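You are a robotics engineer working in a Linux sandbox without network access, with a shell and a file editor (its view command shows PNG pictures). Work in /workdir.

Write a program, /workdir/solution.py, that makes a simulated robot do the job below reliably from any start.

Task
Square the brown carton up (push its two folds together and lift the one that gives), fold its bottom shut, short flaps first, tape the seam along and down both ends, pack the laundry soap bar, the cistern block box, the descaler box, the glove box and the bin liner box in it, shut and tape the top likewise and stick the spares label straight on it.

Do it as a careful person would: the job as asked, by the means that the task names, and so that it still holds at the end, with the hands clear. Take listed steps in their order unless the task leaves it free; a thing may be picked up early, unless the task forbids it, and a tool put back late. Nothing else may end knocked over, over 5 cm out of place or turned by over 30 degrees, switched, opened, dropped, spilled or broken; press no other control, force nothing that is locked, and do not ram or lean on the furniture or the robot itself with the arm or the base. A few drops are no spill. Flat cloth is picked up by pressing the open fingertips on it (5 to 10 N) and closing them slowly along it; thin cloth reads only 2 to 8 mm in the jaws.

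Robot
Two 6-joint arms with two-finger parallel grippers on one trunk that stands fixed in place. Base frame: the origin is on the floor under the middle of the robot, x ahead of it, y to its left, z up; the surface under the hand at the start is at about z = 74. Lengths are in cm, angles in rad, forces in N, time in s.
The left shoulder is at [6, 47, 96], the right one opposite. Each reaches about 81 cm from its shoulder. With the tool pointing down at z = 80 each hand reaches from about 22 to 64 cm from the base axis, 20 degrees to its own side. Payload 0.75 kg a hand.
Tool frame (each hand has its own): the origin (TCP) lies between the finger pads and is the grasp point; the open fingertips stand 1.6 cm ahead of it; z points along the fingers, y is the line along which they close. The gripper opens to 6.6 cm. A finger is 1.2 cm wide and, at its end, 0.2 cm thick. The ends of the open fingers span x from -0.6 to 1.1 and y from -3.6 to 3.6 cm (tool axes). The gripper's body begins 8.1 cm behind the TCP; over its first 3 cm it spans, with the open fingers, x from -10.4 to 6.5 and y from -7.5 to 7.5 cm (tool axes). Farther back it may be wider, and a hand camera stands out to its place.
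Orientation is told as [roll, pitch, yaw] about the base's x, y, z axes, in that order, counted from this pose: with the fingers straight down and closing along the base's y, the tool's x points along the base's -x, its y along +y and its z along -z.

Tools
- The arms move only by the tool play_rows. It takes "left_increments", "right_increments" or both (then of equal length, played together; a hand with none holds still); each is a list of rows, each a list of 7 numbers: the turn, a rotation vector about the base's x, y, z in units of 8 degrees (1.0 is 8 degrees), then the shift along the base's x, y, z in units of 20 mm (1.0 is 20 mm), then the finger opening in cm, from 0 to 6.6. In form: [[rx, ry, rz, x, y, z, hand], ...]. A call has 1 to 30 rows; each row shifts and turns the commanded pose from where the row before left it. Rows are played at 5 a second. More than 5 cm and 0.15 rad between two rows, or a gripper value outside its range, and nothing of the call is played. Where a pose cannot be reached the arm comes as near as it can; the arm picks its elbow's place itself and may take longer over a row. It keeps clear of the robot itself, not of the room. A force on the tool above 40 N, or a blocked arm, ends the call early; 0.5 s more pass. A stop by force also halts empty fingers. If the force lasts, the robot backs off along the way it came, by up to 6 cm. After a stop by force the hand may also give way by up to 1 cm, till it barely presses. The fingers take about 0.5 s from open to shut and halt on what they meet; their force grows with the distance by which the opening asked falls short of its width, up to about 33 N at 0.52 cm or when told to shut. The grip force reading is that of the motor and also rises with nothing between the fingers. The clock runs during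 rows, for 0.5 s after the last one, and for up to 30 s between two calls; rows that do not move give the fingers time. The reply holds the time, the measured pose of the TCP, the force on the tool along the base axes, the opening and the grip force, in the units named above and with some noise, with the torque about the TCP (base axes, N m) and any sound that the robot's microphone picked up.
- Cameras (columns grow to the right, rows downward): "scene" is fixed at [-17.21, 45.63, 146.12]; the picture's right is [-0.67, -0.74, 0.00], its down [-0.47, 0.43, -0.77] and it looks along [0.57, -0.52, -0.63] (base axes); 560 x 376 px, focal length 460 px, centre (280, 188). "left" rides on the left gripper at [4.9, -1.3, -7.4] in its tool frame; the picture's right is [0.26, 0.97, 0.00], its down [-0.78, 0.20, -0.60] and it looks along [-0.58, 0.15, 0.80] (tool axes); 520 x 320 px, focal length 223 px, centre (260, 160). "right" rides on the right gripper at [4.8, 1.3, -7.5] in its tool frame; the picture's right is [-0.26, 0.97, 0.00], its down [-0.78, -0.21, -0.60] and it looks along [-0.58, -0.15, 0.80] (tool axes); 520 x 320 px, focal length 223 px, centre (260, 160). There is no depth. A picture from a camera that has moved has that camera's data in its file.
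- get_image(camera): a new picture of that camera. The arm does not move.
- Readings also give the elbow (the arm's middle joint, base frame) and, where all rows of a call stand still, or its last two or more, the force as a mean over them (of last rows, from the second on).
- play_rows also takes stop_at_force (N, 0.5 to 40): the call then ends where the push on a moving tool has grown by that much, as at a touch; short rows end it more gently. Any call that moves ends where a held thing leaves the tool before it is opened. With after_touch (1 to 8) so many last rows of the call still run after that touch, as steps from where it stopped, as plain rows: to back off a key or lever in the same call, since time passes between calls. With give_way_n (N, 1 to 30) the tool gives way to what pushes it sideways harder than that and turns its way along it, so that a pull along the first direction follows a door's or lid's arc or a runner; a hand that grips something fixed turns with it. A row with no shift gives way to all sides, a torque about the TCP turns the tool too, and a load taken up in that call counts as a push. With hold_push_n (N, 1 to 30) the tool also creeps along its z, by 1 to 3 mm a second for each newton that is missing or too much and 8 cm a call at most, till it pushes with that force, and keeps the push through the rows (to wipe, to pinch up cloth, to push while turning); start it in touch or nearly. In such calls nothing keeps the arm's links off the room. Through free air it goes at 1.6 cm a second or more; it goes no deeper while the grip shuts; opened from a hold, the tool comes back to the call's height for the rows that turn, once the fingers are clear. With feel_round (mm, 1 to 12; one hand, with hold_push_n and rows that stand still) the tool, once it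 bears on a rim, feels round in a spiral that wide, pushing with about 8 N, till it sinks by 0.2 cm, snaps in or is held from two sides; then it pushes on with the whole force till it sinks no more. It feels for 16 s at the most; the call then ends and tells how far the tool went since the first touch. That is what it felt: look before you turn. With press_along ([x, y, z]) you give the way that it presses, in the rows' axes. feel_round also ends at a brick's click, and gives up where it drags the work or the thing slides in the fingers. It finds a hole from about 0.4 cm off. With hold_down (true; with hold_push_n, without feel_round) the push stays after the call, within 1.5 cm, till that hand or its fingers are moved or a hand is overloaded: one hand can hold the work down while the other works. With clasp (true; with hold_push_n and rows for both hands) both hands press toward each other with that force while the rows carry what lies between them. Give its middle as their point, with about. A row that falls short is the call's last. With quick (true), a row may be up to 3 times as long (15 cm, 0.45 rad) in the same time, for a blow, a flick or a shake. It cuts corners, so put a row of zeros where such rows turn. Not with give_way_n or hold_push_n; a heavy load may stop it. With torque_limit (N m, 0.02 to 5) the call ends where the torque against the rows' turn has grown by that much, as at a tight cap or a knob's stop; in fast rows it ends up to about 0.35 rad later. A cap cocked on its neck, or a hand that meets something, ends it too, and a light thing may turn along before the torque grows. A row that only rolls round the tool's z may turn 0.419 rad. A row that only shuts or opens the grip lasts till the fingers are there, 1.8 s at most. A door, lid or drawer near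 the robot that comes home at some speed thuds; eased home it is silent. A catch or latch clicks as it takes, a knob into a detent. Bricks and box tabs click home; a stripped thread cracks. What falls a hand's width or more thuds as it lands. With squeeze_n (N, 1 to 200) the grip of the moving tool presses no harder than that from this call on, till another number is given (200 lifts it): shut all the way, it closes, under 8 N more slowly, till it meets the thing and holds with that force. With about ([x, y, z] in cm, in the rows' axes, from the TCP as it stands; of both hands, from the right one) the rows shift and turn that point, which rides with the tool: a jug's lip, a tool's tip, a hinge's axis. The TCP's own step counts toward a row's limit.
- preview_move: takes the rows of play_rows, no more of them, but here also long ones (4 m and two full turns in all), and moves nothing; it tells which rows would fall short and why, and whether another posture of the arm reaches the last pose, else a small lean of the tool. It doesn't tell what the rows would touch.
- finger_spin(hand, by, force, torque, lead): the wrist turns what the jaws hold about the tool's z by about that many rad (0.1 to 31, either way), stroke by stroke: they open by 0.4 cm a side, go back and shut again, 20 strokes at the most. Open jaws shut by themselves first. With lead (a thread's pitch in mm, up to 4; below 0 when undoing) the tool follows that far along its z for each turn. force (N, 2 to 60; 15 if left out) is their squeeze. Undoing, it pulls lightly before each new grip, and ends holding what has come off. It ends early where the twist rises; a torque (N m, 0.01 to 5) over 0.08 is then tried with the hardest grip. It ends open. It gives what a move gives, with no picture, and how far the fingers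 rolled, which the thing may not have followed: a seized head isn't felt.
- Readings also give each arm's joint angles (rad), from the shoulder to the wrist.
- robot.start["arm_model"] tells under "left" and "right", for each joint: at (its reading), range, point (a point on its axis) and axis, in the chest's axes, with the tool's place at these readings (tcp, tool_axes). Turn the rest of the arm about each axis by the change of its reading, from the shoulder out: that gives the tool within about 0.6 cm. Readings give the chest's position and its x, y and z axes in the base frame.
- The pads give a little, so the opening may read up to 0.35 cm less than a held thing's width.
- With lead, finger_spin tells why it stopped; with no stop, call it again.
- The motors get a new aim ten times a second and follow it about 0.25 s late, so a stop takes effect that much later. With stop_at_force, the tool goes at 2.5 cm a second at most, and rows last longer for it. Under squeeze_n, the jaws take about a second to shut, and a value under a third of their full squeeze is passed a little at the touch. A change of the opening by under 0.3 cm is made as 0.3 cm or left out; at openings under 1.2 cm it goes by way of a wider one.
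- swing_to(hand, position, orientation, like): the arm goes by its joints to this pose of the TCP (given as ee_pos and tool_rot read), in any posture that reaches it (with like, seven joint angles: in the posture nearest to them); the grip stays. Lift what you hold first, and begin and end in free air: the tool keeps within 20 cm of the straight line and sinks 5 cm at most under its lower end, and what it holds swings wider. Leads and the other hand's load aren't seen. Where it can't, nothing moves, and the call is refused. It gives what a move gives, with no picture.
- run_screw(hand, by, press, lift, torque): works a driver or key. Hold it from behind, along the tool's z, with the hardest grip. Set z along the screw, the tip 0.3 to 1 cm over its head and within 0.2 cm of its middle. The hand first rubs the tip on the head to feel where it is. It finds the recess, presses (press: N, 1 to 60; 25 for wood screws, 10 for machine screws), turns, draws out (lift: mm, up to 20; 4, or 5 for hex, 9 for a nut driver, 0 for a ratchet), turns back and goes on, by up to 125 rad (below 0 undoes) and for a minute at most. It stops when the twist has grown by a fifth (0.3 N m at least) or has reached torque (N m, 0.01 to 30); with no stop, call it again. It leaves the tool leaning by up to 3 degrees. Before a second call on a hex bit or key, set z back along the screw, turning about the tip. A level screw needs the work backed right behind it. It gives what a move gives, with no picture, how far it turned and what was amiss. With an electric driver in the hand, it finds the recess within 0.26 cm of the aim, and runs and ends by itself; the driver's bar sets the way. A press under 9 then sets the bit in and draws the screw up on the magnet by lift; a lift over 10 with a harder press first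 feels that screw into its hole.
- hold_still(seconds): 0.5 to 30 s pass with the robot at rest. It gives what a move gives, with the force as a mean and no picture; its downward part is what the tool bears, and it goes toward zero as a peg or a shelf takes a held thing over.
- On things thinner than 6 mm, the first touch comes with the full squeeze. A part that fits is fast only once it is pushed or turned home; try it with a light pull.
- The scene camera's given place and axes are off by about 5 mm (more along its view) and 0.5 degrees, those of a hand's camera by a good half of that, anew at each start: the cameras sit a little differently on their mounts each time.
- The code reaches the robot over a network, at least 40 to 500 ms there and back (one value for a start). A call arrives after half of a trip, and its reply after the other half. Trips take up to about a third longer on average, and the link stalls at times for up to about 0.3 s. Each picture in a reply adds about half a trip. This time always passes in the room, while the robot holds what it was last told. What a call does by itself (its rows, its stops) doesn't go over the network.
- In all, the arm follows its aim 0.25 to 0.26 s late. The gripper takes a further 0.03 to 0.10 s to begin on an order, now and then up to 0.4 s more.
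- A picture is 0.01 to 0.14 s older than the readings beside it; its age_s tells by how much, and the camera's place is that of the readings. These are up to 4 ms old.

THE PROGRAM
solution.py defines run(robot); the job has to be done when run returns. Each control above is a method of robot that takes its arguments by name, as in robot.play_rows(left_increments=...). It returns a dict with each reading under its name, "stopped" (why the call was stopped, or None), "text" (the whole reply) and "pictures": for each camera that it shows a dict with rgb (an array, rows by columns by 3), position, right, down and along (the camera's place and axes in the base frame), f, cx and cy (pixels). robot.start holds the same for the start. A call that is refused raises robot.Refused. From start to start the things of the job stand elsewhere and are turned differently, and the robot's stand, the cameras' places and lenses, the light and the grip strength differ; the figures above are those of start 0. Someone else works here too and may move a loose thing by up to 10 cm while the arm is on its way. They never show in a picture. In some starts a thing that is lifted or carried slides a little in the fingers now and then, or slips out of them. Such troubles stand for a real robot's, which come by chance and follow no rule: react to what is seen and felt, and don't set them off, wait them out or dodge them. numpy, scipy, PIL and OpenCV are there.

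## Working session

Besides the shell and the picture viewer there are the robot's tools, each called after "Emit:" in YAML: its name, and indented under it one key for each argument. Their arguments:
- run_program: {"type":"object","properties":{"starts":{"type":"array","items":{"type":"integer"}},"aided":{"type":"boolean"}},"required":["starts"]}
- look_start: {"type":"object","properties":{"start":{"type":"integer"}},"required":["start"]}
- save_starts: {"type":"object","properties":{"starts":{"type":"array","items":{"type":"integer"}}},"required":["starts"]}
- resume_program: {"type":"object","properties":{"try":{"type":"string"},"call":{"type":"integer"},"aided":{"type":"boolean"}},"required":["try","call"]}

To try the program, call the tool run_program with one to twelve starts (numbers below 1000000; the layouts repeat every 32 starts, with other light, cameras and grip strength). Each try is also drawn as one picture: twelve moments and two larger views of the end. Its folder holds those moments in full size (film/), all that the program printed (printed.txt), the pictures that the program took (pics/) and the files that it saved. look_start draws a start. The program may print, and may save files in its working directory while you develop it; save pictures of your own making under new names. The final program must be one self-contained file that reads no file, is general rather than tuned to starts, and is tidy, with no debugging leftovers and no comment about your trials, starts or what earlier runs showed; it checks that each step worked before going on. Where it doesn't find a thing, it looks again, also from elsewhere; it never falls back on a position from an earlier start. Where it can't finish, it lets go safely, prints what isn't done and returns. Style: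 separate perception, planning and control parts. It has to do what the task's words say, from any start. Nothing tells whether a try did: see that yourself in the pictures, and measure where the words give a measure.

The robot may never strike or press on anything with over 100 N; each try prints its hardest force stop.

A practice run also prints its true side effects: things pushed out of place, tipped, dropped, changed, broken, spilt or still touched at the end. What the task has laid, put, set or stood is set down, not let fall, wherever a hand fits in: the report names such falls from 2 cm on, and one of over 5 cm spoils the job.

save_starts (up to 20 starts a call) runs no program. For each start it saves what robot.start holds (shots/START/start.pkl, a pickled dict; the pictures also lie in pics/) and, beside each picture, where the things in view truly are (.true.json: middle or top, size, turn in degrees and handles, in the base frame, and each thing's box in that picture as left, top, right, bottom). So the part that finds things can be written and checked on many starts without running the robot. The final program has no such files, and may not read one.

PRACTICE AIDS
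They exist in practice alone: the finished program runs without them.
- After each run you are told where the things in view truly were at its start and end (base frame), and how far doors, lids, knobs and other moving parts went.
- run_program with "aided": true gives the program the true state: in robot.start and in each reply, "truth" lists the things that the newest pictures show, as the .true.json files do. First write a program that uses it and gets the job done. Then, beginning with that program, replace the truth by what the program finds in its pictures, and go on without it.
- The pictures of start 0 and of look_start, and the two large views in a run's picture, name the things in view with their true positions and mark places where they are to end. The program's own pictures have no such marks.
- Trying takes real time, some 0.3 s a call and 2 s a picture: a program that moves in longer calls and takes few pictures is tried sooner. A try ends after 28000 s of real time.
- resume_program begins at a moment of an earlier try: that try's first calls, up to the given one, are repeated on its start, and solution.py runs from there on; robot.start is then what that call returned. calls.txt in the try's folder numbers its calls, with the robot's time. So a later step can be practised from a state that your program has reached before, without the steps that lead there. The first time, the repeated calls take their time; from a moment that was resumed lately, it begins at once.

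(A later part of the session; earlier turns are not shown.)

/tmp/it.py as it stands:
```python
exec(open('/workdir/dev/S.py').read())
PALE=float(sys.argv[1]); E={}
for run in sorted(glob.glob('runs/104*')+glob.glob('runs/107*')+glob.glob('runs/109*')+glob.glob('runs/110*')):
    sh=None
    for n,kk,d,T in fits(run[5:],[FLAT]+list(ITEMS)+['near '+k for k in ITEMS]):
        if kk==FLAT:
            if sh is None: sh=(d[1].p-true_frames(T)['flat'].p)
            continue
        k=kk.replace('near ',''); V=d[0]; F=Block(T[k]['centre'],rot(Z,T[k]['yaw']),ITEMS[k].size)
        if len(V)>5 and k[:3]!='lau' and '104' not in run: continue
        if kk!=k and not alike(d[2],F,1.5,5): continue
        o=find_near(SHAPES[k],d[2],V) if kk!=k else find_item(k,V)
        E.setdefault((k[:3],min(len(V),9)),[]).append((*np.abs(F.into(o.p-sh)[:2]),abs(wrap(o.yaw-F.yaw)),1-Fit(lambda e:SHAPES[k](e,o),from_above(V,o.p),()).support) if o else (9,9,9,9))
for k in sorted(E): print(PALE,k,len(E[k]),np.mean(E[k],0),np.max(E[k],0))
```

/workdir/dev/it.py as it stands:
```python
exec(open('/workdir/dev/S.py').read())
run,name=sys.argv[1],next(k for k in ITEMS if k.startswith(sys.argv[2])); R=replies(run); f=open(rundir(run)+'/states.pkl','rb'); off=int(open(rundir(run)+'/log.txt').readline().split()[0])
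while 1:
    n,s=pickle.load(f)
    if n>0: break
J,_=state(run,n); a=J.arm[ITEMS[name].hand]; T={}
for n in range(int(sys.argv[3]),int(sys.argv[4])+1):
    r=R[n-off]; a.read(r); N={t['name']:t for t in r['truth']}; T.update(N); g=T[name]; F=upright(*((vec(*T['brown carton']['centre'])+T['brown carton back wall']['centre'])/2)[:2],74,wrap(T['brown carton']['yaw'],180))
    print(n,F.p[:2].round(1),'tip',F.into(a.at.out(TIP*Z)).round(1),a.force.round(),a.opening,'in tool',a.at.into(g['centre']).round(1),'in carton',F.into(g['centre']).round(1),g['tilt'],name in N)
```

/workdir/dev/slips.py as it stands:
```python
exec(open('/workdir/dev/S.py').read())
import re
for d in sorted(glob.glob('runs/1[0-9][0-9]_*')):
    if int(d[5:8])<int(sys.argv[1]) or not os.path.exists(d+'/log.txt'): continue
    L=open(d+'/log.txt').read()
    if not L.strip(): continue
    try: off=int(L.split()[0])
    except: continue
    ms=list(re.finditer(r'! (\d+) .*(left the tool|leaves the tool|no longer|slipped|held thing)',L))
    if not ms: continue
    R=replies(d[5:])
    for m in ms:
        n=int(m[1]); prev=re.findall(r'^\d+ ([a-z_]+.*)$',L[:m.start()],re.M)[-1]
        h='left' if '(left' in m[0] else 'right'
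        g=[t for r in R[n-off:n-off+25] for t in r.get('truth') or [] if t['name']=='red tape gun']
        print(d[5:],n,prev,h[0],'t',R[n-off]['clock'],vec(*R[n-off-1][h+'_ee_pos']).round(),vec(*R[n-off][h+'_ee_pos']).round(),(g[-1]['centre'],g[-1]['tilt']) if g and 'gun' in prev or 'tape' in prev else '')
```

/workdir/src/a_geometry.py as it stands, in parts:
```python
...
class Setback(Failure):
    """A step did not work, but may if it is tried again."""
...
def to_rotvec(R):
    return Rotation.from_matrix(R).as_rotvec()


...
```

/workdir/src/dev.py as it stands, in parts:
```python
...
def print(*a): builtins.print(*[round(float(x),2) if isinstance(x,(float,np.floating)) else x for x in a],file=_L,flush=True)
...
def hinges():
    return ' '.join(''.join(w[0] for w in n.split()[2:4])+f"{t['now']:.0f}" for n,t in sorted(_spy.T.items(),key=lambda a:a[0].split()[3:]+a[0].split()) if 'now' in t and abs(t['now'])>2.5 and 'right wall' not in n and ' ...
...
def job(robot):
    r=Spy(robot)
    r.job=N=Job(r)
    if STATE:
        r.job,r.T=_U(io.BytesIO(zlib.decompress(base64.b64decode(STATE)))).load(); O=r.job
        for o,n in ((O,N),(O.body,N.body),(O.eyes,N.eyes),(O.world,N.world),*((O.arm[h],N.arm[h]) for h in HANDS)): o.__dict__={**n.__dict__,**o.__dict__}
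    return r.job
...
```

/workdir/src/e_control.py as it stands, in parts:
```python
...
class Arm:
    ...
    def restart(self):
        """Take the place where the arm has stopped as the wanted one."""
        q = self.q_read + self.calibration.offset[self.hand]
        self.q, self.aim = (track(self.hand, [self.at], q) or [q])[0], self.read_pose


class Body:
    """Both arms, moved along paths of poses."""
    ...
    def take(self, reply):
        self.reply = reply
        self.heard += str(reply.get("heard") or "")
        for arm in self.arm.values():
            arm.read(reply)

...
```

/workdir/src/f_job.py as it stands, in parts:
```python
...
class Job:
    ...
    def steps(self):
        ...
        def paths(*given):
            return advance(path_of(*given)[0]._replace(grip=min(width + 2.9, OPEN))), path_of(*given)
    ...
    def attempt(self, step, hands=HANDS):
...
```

Emit:
resume_program:
  try: "161_start112"
  call: 53
  aided: true

```text
start 112: the program ran to its end; ended at 440 s after 159 calls; force stops 0; side effects: none; picture: runs/164_start112/film.png
truly, at the start (base frame, cm): brown carton middle [49.5, -14.8, 74.2], turned -99.0 degrees; laundry soap bar middle [40.3, 4.0, 75.7], turned -179.0 degrees; brown carton inside top [44.8, -14.1, 82.8], turned -99.0 degrees; cistern block box middle [58.8, 28.7, 75.5], turned -158.0 degrees; descaler box middle [37.9, 13.5, 75.8], turned 30.0 degrees; glove box middle [42.0, -47.4, 75.9], turned -8.0 degrees; bin liner box middle [60.6, -48.6, 76.0], turned -9.0 degrees; spares label middle [54.4, 9.3, 81.5], turned -83.0 degrees; brown carton back bottom flap middle [37.3, -30.1, 75.2], turned to 0.0 degrees (shut 90.0, open 0.0); brown carton back wall middle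 [46.8, -31.6, 75.2], turned to 178.0 degrees (shut 90.0, open 0.0); brown carton front bottom flap middle [39.9, -13.3, 74.2], turned to 0.0 degrees (shut 90.0, open 0.0); brown carton left bottom flap middle [40.9, -9.9, 74.9], turned to 0.0 degrees (shut 90.0, open 0.0); brown carton back top flap middle [56.3, -33.1, 75.2], turned to 0.0 degrees (shut 90.0, open 0.0); brown carton left wall middle [50.0, -11.4, 74.9], turned to 2.0 degrees (shut 90.0, open 0.0); label feeder middle [57.0, 9.6, 77.7], turned -83.0 degrees; brown carton front top flap middle [59.0, -16.3, 74.2], turned to 0.0 degrees (shut 90.0, open 0.0)
truly, at the end (base frame, cm): brown carton middle [38.0, -16.5, 74.2], turned -91.0 degrees; laundry soap bar middle [46.0, 22.2, 75.7], turned -61.0 degrees; brown carton inside top [33.3, -16.4, 82.8], turned -91.0 degrees; cistern block box middle [58.8, 28.7, 75.5], turned -158.0 degrees; descaler box middle [37.9, 13.5, 75.8], turned 30.0 degrees; glove box middle [36.6, -73.8, 75.9], turned -43.0 degrees; bin liner box middle [54.3, -77.5, 76.0], turned 89.0 degrees; spares label middle [54.4, 9.3, 81.5], turned -83.0 degrees; brown carton left wall middle [38.1, -11.6, 79.0], turned to 31.9 degrees (shut 90.0, open 0.0); brown carton left top flap middle [47.4, -11.9, 79.0], turned to 0.0 degrees (shut 90.0, open 0.0); brown carton left bottom flap middle [28.9, -11.4, 79.0], turned to 0.0 degrees (shut 90.0, open 0.0); brown carton back wall middle [37.6, -30.9, 83.5], turned to 148.1 degrees (shut 90.0, open 0.0); brown carton right wall middle [37.5, -35.8, 78.7], turned to 31.9 degrees (shut 90.0, open 0.0); brown carton back top flap middle [47.2, -31.2, 83.5], turned to 0.1 degrees (shut 90.0, open 0.0); brown carton right top flap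 middle [46.7, -36.1, 78.7], turned to 0.0 degrees (shut 90.0, open 0.0); brown carton right bottom flap middle [28.2, -35.6, 78.7], turned to 0.0 degrees (shut 90.0, open 0.0)
truly, parts that move: brown carton back bottom flap turns from 90 (shut) to 0 (open) degrees: 0 at the start, 0 to 0 on the way, 0 at the end; brown carton back wall turns from 90 (shut) to 0 (open) degrees: 178 at the start, 45 to 178 on the way, 148.1 at the end; brown carton front bottom flap turns from 90 (shut) to 0 (open) degrees: 0 at the start, 0 to 0 on the way, 0 at the end; brown carton left bottom flap turns from 90 (shut) to 0 (open) degrees: 0 at the start, 0 to 0 on the way, 0 at the end; brown carton back top flap turns from 90 (shut) to 0 (open) degrees: 0 at the start, 0 to 0.1 on the way, 0.1 at the end; brown carton left wall turns from 90 (shut) to 0 (open) degrees: 2 at the start, 2 to 135 on the way, 31.9 at the end; brown carton front top flap turns from 90 (shut) to 0 (open) degrees: 0 at the start, 0 to 0.2 on the way, 0.1 at the end; brown carton left top flap turns from 90 (shut) to 0 (open) degrees: 0 at the start, 0 to 0 on the way, 0 at the end
```

```bash
cd /workdir && dev/l 150; cat src/c_travel.py | sed -n 1,100p
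```

```text
/workdir/runs/164_start112 212 440.1 s get_image
53 STEP 1
53 square_up
   f 59 flat ca (48.2 -23.9 -99) e(-0.0 -0.6 0)
59 park laundry
73 park glove b
   g 79 glove b e(2.5 8.3 2) -> None
   g 90 glove b e(-0.4 -0.3 1) -> e(-0.7 -0.3 1)
97 park bin lin
   f 120 flat ca (48.2 -23.8 -99) e(-0.0 -0.6 0)
120 slide_flat
   f 135 flat ca (40.6 -19.9 -97) e(-0.0 -0.4 1)
   w 151 2 a41.16 h2.0 0.09 0.05
   w 152 22 a40.50 h21.6 -0.11 -0.03
  ! 154 ["stopped in row 3 (left hand): the force on the tool changed by as much as was asked; the commanded pose now lies on the row's line, as far a
jolt lw39
   w 155 58 a34.39 h68.4 0.68 0.27
  ! 157 ["stopped in row 13 (left hand): the force on the tool changed by as much as was asked; the commanded pose now lies on the row's line, as far 
jolt lw132
  ! 161 ["stopped in row 3 (left hand): the force on the tool changed by as much as was asked; the commanded pose now lies on the row's line, as far a
jolt lw102
  ! 164 ["stopped in row 11 (left hand): the force on the tool changed by as much as was asked; the commanded pose now lies on the row's line, as far 
jolt lw32
   c 174 5 none [ 37.8  -23.7   78.85] lw32
   c 183 10 (36.9 -27.9 87) sh-40 [ 0  0  3 -3] e[-0.9 -4.2  4.1] y-91.0 lw32
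183 STEP 2
183 stand_up
183 carry
  ! 186 ["right hand out of reach, approached as far as the arm can: row 1 (row 1: the arm would meet the robot's body; short by 0.6 cm and 0.087 rad)
Trying again: a move ended early (out of reach).
  ! 189 ["right hand out of reach, approached as far as the arm can: row 1 (row 1: the arm would meet the robot's body; short by 0.3 cm and 0.017 rad)
   c 203 5 none [ 37.8  -23.7   78.85] lw32
   c 212 10 none [ 37.8  -23.7   78.85] lw32
EXC Failure('the carton does not stand as it should') [('run', 2671), ('attempt', 2483), ('watch', 1975)]


# ======================================================================
# Planning: free moves
# ======================================================================

LINK_RADIUS = 4.5


def pedestal(hand):
    return Block(shoulder(hand) - 6 * Z, np.eye(3), (16, 16, 20))


def body_balls(hand, q, grip, load=None):
    """Centres and radii of balls that cover an arm, its gripper and its load."""
    p, R, points, _ = forward(hand, q)
    local = gripper_points(grip) if load is None else np.vstack([gripper_points(grip), load])
    links = np.vstack([np.linspace(points[0], points[2], 7)[4:], np.linspace(points[2], points[3], 8)[1:]])
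    return np.vstack([local @ R.T + p, links]), np.r_[np.zeros(len(local)), np.full(len(links), LINK_RADIUS)]


class Room:
    """What one arm has to keep clear of."""

    def __init__(self, hand, blocks, other_arm, grip, load):
        self.hand, self.grip, self.load = hand, grip, load
        self.blocks = [pedestal(hand), *blocks]
        self.other_arm = other_arm

    def clearance(self, q):
        centres, radii = body_balls(self.hand, q, self.grip, self.load)
        gaps = [centres[:, 2] - TABLE] + [b.distance(centres) for b in self.blocks]
        if self.other_arm is not None:
            gaps.append((cdist(centres, self.other_arm[0]) - self.other_arm[1]).min(1) - 2.0)
        return (np.min(gaps, axis=0) - radii).min()

    def is_free(self, a, b, margin):
        """Whether the straight way in joint space keeps the margin, or what its ends have of it."""
        n = int(np.abs((b - a) * (60, 60, 45, 25, 25, 20)).sum() / 4) + 2
        first, last = (min(margin, self.clearance(q) - 0.3) for q in (a, b))
        order = sorted(range(1, n), key=lambda k: (k % 4, abs(k - n / 2)))
        return all(self.clearance(a + (b - a) * k / n) >= min(margin, first + 0.2 * (k - 1), last + 0.2 * (n - 1 - k))
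                   for k in order)

    def route(self, start, goal, margin=2.5):
        """Joint-space waypoints from start to goal, or None."""
        if self.is_free(start, goal, margin):
            return [start, goal]
        stops = []
        for q in (start, goal):
            p, R = forward(self.hand, q)[:2]
            inward = unit((shoulder(self.hand) - p) * (1, 1, 0))
            for by in (6 * Z, -7 * R[:, 2], 10 * Z + 6 * inward, 18 * Z + 12 * inward, 8 * Z + 15 * SIDE[self.hand]):
                stops += postures(self.hand, Pose(p + by, R, 0))
        rng = np.random.default_rng(0)
        for spread in np.linspace(0.15, 0.7, 60):
            q = start + (goal - start) * rng.uniform() + rng.normal(0, spread, 6) - vec(0, 0.3, 0, 0, 0, 0)
            stops.append(np.clip(q, JOINT_LOW + 0.25, JOINT_HIGH - 0.1))
        nodes = [start, goal] + [q for q in stops if abs(q[4]) > 0.3 and self.clearance(q) > margin + 0.5]
        cost = cdist(*[np.array(nodes) * (2, 2, 1.5, 0.7, 1, 0.5)] * 2) + 0.3
        checked = {(0, 1)}
        cost[0, 1] = np.inf
        for _ in range(300):
            before = csgraph.dijkstra(cost, indices=0, return_predecessors=True)[1]
            if before[1] < 0:
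                return None
            chain = [1]
            while chain[0] != 0:
                chain.insert(0, before[chain[0]])
            for a, b in zip(chain, chain[1:]):
                if (a, b) not in checked and not self.is_free(nodes[a], nodes[b], margin):
                    cost[a, b] = np.inf
                    break
                checked.add((a, b))
            else:
                return [nodes[k] for k in chain]
        return None


def joint_steps(hand, a, b):
    """An eased run of joint angles from a (left out) to b, each step fit for a row."""
    n = 2
    while True:
        run = [a + (b - a) * (1 - np.cos(np.pi * k / n)) / 2 for k in range(n + 1)]
        poses = [forward(hand, q)[:2] for q in run]
        if np.abs(np.diff(run, axis=0)).max() < 0.2 and all(
                np.linalg.norm(u[0] - v[0]) < 3.2 and np.trace(u[1] @ v[1].T) > 1 + 2 * np.cos(0.12)
                for u, v in zip(poses, poses[1:])):
            return run[1:]
        n += 1 + n // 6


def straight_stretch(run):
    """Where the wrist first comes nearly straight in a run of joint angles, and where it is past that."""
    bends = np.abs(np.array(run)[:, 4])
    first = next(iter(np.flatnonzero(bends < 0.22)), len(run))
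    past = next((k for k in range(first, len(run)) if bends[k] > 0.22), len(run) - 1)
    return (first, past) if bends.min() < 0.12 or first < past < len(run) - 1 else (len(run), len(run))
```

```bash
cd /workdir && dev/b 161_start120 52 <<'E'
def run(robot):
    J=job(robot)
    f=Body.follow; p=Body.persevere; S={'n':0}
    def pers(s,paths,**o):
        S['n']=1; return p(s,paths,**o)
    def fol(s,paths,**o):
        if S['n']:
            S['n']=0; f(s,{h:P[:len(P)//2] for h,P in paths.items()})
            rows={}
            for h,a in s.arm.items():
                rows[h+'_increments']=[[*(np.degrees(to_rotvec(a.read_pose.R@a.aim.R.T))/8).tolist(),*((a.read_pose.p-a.aim.p)/2).tolist(),a.grip]]
            P={h:a.read_pose for h,a in s.arm.items()}
            s.take(s.robot.play_rows(**rows))
            for h,a in s.arm.items(): a.restart(); print((a.aim.p-P[h].p)); a.aim=P[h]
            print('jolt',hinges()); raise Setback('jolt')
        o=f(s,paths,**o); print('  ',hinges(),*[a.give for a in s.arm.values()]); return o
    Body.persevere,Body.follow=pers,fol
    for k,(n,s) in enumerate(J.steps()):
        if 1<=k<2: print(_spy.n,'STEP',k); J.attempt(s)
    print('DONE')
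E
```

```text
(no output)
```

Emit:
resume_program:
  try: "161_start120"
  call: 52
  aided: true

```text
start 120: the program ran to its end; ended at 252 s after 62 calls; force stops 0; side effects: none; picture: runs/165_start120/film.png
truly, at the start (base frame, cm): brown carton middle [38.5, -2.5, 74.2], turned -90.0 degrees; laundry soap bar middle [26.6, 13.0, 75.7], turned -8.0 degrees; brown carton inside top [33.8, -2.5, 82.8], turned -90.0 degrees; cistern block box middle [41.4, 36.3, 75.5], turned 147.0 degrees; descaler box middle [24.2, 32.4, 75.8], turned -104.0 degrees; glove box middle [29.8, -36.8, 75.9], turned -173.0 degrees; bin liner box middle [45.0, -37.8, 76.0], turned -2.0 degrees; spares label middle [47.0, 23.0, 81.5], turned -90.0 degrees; label feeder middle [49.6, 23.0, 77.7], turned -90.0 degrees; brown carton left wall middle [38.5, 1.0, 74.9], turned to 2.0 degrees (shut 90.0, open 0.0); brown carton left bottom flap middle [29.3, 1.0, 74.9], turned to 0.0 degrees (shut 90.0, open 0.0); brown carton left top flap middle [47.7, 1.0, 74.9], turned to 0.0 degrees (shut 90.0, open 0.0); brown carton back bottom flap middle [28.9, -19.5, 75.2], turned to 0.0 degrees (shut 90.0, open 0.0); brown carton front bottom flap middle [28.9, -2.5, 74.2], turned to 0.0 degrees (shut 90.0, open 0.0); brown carton front top flap middle [48.1, -2.5, 74.2], turned to 0.0 degrees (shut 90.0, open 0.0); brown carton right bottom flap middle [29.3, -23.0, 74.5], turned to -0.0 degrees (shut 90.0, open 0.0)
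truly, at the end (base frame, cm): brown carton middle [37.0, -15.2, 74.2], turned -90.0 degrees; laundry soap bar middle [26.6, 13.0, 75.7], turned -8.0 degrees; brown carton inside top [32.3, -15.2, 82.8], turned -90.0 degrees; cistern block box middle [41.4, 36.3, 75.5], turned 147.0 degrees; descaler box middle [24.2, 32.4, 75.8], turned -104.0 degrees; glove box middle [29.8, -36.8, 75.9], turned -173.0 degrees; bin liner box middle [57.9, -40.1, 76.0], turned 157.0 degrees; spares label middle [47.0, 23.0, 81.5], turned -90.0 degrees; brown carton right wall middle [36.9, -27.8, 82.9], turned to 87.3 degrees (shut 90.0, open 0.0); brown carton right top flap middle [46.2, -27.9, 82.8], turned to -0.0 degrees (shut 90.0, open 0.0); brown carton back wall middle [37.0, -16.0, 91.5], turned to 92.7 degrees (shut 90.0, open 0.0); brown carton left wall middle [37.1, -3.4, 82.9], turned to 87.3 degrees (shut 90.0, open 0.0); brown carton back top flap middle [46.7, -16.1, 91.5], turned to 0.1 degrees (shut 90.0, open 0.0); brown carton left top flap middle [46.4, -3.5, 82.9], turned to 0.0 degrees (shut 90.0, open 0.0); brown carton right bottom flap middle [27.7, -27.7, 82.8], turned to -0.0 degrees (shut 90.0, open 0.0); brown carton left bottom flap middle [27.9, -3.3, 82.9], turned to 0.0 degrees (shut 90.0, open 0.0)
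truly, parts that move: brown carton left wall turns from 90 (shut) to 0 (open) degrees: 2 at the start, 2 to 135 on the way, 87.3 at the end; brown carton left bottom flap turns from 90 (shut) to 0 (open) degrees: 0 at the start, 0 to 0 on the way, 0 at the end; brown carton left top flap turns from 90 (shut) to 0 (open) degrees: 0 at the start, 0 to 0 on the way, 0 at the end; brown carton back bottom flap turns from 90 (shut) to 0 (open) degrees: 0 at the start, 0 to 0.2 on the way, 0.2 at the end; brown carton front bottom flap turns from 90 (shut) to 0 (open) degrees: 0 at the start, 0 to 0 on the way, 0 at the end; brown carton front top flap turns from 90 (shut) to 0 (open) degrees: 0 at the start, 0 to 0.3 on the way, 0.3 at the end; brown carton right bottom flap turns from 90 (shut) to 0 (open) degrees: -0 at the start, -0 to -0 on the way, -0 at the end; brown carton right wall turns from 90 (shut) to 0 (open) degrees: 2 at the start, 2 to 87.3 on the way, 87.3 at the end
```

```bash
cd /workdir && dev/l 150 | tail -24
```

```text
    [ 0.13 -0.09 -0.04] [-0.37 -0.17 -0.24]
    [-0.01 -0.17 -0.04] [0.   0.18 0.05]
   w 91 2 a40.95 h2.0 -0.04 0.05
   lw22 [-0.05 -0.29 -0.06] [-0.16  0.05 -0.09]
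   w 92 22 a40.21 h21.7 -0.06 -0.09
[ 0.08  0.56 -0.71]
[-0.08 -0.24 -0.08]
jolt lw35
   lw61 [-0.6  -0.38 -0.43] [-0.34  0.52 -0.12]
   w 95 58 a35.42 h61.3 -0.43 -0.12
[ 0.13  0.18 -0.51]
[-0.03 -0.18 -0.15]
jolt lw89
   lw135 [0.87 0.58 0.11] [ 0.28 -0.79 -0.27]
[ 0.    0.27 -0.6 ]
[ 0.03 -0.11 -0.04]
jolt lw104
   lw91 [ 0.24 -0.01  0.11] [0.07 0.01 0.07]
[-0.25  0.24 -0.72]
[-0.03 -0.06 -0.15]
jolt lw87
   lw87 [ 0.06  0.17 -0.5 ] [ 0.08 -0.11  0.09]
   c 114 5 (37.1 -15.9 90) sh-3 [0 0 4 7] e[ 0.1 -0.3  0.1] y-90.0 lw87
DONE
```

```bash
cd /workdir && export OMP_NUM_THREADS=1; sed -n '/STEP 11$/,$p' runs/151_start110/log.txt | cut -c1-190; python3 dev/it.py 151_start110 desca 502 507; tail -12 runs/151_start111/log.txt | cut -c1-150; python3 dev/slips.py 100 | tail -30
```

```text
476 STEP 11
476 pack descale
   c 488 5 (35.6 -4.7 -3) sh3 [0 0 3 8] e[-0.1  0.2 -0. ] y-3.0 bb90 fb90 lb90 rb90 lw88
  ! 504 ['stopped in row 6 (left hand): the held thing left the tool; the commanded pose is now the measured one']
Trying again: the left arm is held up on its way.
   c 522 5 (35.5 -4.7 -3) sh3 [0 0 3 8] e[-0.1  0.1 -0. ] y-3.0 bb90 fb90 lb90 rb90 lw88
522 pack descale
   c 534 5 (35.5 -4.7 -3) sh3 [0 0 3 8] e[-0.2  0.2 -0. ] y-3.0 bb90 fb90 lb90 rb90 lw88
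EXC Failure('the left arm finds no way to where it has to go') [('run', 2576), ('attempt', 2394), ('g', 2486), ('g', 2486), ('pack', 2038), ('put_in', 2028), ('pick', 1985), ('approach', 195
502 [35.6 -4.8] tip [-2.5 46.8  1.8] [-5. -0.  2.] 4.33 in tool [-0.9  0.1  2.2] in carton [-1.4 46.9  1.8] 0 True
503 [35.6 -4.8] tip [-2.6 46.8  9. ] [ 6. -3. -5.] 4.33 in tool [-0.8  0.   2.2] in carton [-1.5 46.9  9.1] 7 True
504 [35.6 -4.8] tip [ 2.7 44.7 12.4] [-2. -1.  0.] 1.33 in tool [11.7  0.2  4.5] in carton [-3.  43.9  1.8] 0 True
505 [35.6 -4.8] tip [ 3.1 44.6 12.7] [-0. -1. -1.] 0.0 in tool [12.2  0.3  4.3] in carton [-3.  43.9  1.8] 0 True
506 [35.6 -4.8] tip [ 3.2 44.5 12.9] [-2. -1. -1.] 2.0 in tool [12.4  0.5  4.2] in carton [-3.  43.9  1.8] 0 True
507 [35.6 -4.8] tip [ 1.  44.6 20.3] [ 6. -3. -1.] 2.0 in tool [17.6  1.5  8.7] in carton [-3.  43.9  1.8] 0 True
241 fetch_gun
   g 243 tape gu e(6.1 1.1 15) -> None
   f 248 tape gu (58.5 -17.1 43) e(0.4 3.5 -164)
   g 251 tape gu e(0.5 3.7 -150) -> None
   f 257 tape gu (56.8 -22.1 18) e(-1.2 -1.3 -175)
   g 259 tape gu e(-0.5 -1.2 -175) -> None
   f 264 tape gu (56.7 -22.2 17) e(-1.1 -1.3 -175)
   g 266 tape gu e(-0.4 -1.1 -175) -> None
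   f 271 tape gu (56.8 -22.2 17) e(-1.1 -1.3 -175)
   g 273 tape gu e(-0.5 -1.2 -175) -> None
   f 278 tape gu (56.6 -22.3 15) e(-1.2 -1.2 -176)
EXC Failure('the fingers do not get round the tape gun') [('run', 2576), ('attempt', 2394), ('g', 2486), ('shut_and_tape', 2164), ('attempt', 2394), (
104_start0 106 park glove b r t 307.6 [ 46. -34.  77.] [ 46. -34.  84.] 
123_start58 627 lay_gun r t 1605.5 [ 52. -44. 103.] [ 31. -61. 114.] ([24.0, -67.6, 76.9], 0)
127_start37 75 park bin lin r t 203.0 [ 50. -24.  78.] [ 50. -24.  85.] 
127_start37 402 pack cistern l t 1041.3 [34. 45. 84.] [44. 22. 98.] 
127_start41 314 lay_gun r t 814.3 [ 34. -65.  98.] [ 35. -65.  94.] ([21.3, -62.1, 76.7], 174)
134_start46 65 park laundry l t 191.5 [40. 17. 77.] [40. 17. 83.] 
134_start52 586 settle_gun r t 1574.0 [ 51. -44. 103.] [ 51. -34. 106.] ([53.8, -23.6, 80.5], 90)
134_start54 67 park laundry l t 217.1 [36. 25. 77.] [37. 25. 84.] 
138_start48 79 park glove b r t 211.3 [ 42. -48.  78.] [ 42. -48.  84.] 
138_start48 462 park descale l t 1156.8 [36. 14. 77.] [36. 14. 84.] 
138_start52 380 pack cistern l t 1032.7 [27. 38. 77.] [27. 38. 84.] 
138_start57 65 park laundry l t 178.5 [30. 11. 77.] [30. 11. 84.] 
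138_start57 337 lay_gun r t 878.6 [ 52. -44. 103.] [ 37. -61. 110.] 
138_start57 567 pack bin lin r t 1417.6 [ 54. -37.  78.] [ 54. -38.  84.] 
145_start64 229 settle_gun r t 574.2 [ 52.  -6. 117.] [ 52.  -6. 108.] ([70.7, -8.6, 81.6], 90)
145_start65 421 pack cistern l t 1122.5 [29. 21. 84.] [32. 11. 94.] 
145_start69 66 park laundry l t 199.4 [38. 29. 77.] [38. 29. 84.] 
148_start76 65 park laundry l t 183.3 [40. 10. 77.] [40. 10. 84.] 
148_start76 364 pack laundry l t 960.8 [45. 30. 77.] [45. 30. 84.] 
148_start80 458 park descale l t 1141.4 [38. 14. 77.] [38. 14. 84.] 
148_start81 442 park descale l t 1165.1 [28. 36. 78.] [28. 36. 83.] 
151_start109 685 fetch_gun r t 1647.3 [ 52. -46.  97.] [ 58. -46. 101.] ([48.7, -44.3, 78.9], 90)
151_start110 263 settle_gun r t 757.4 [ 46. -55.  77.] [ 42. -57.  82.] ([55.9, -55.1, 86.9], 56)
151_start110 504 pack descale l t 1450.6 [34. 41. 84.] [40. 38. 87.] 
151_start111 224 settle_gun r t 597.0 [ 50. -33. 106.] [ 46. -27. 112.] ([56.1, -21.6, 80.0], 90)
161_start117 425 park descale l t 1100.2 [32. 35. 77.] [32. 35. 84.] 
```

```bash
cd /workdir && dev/all
```

```text
(no output)
```

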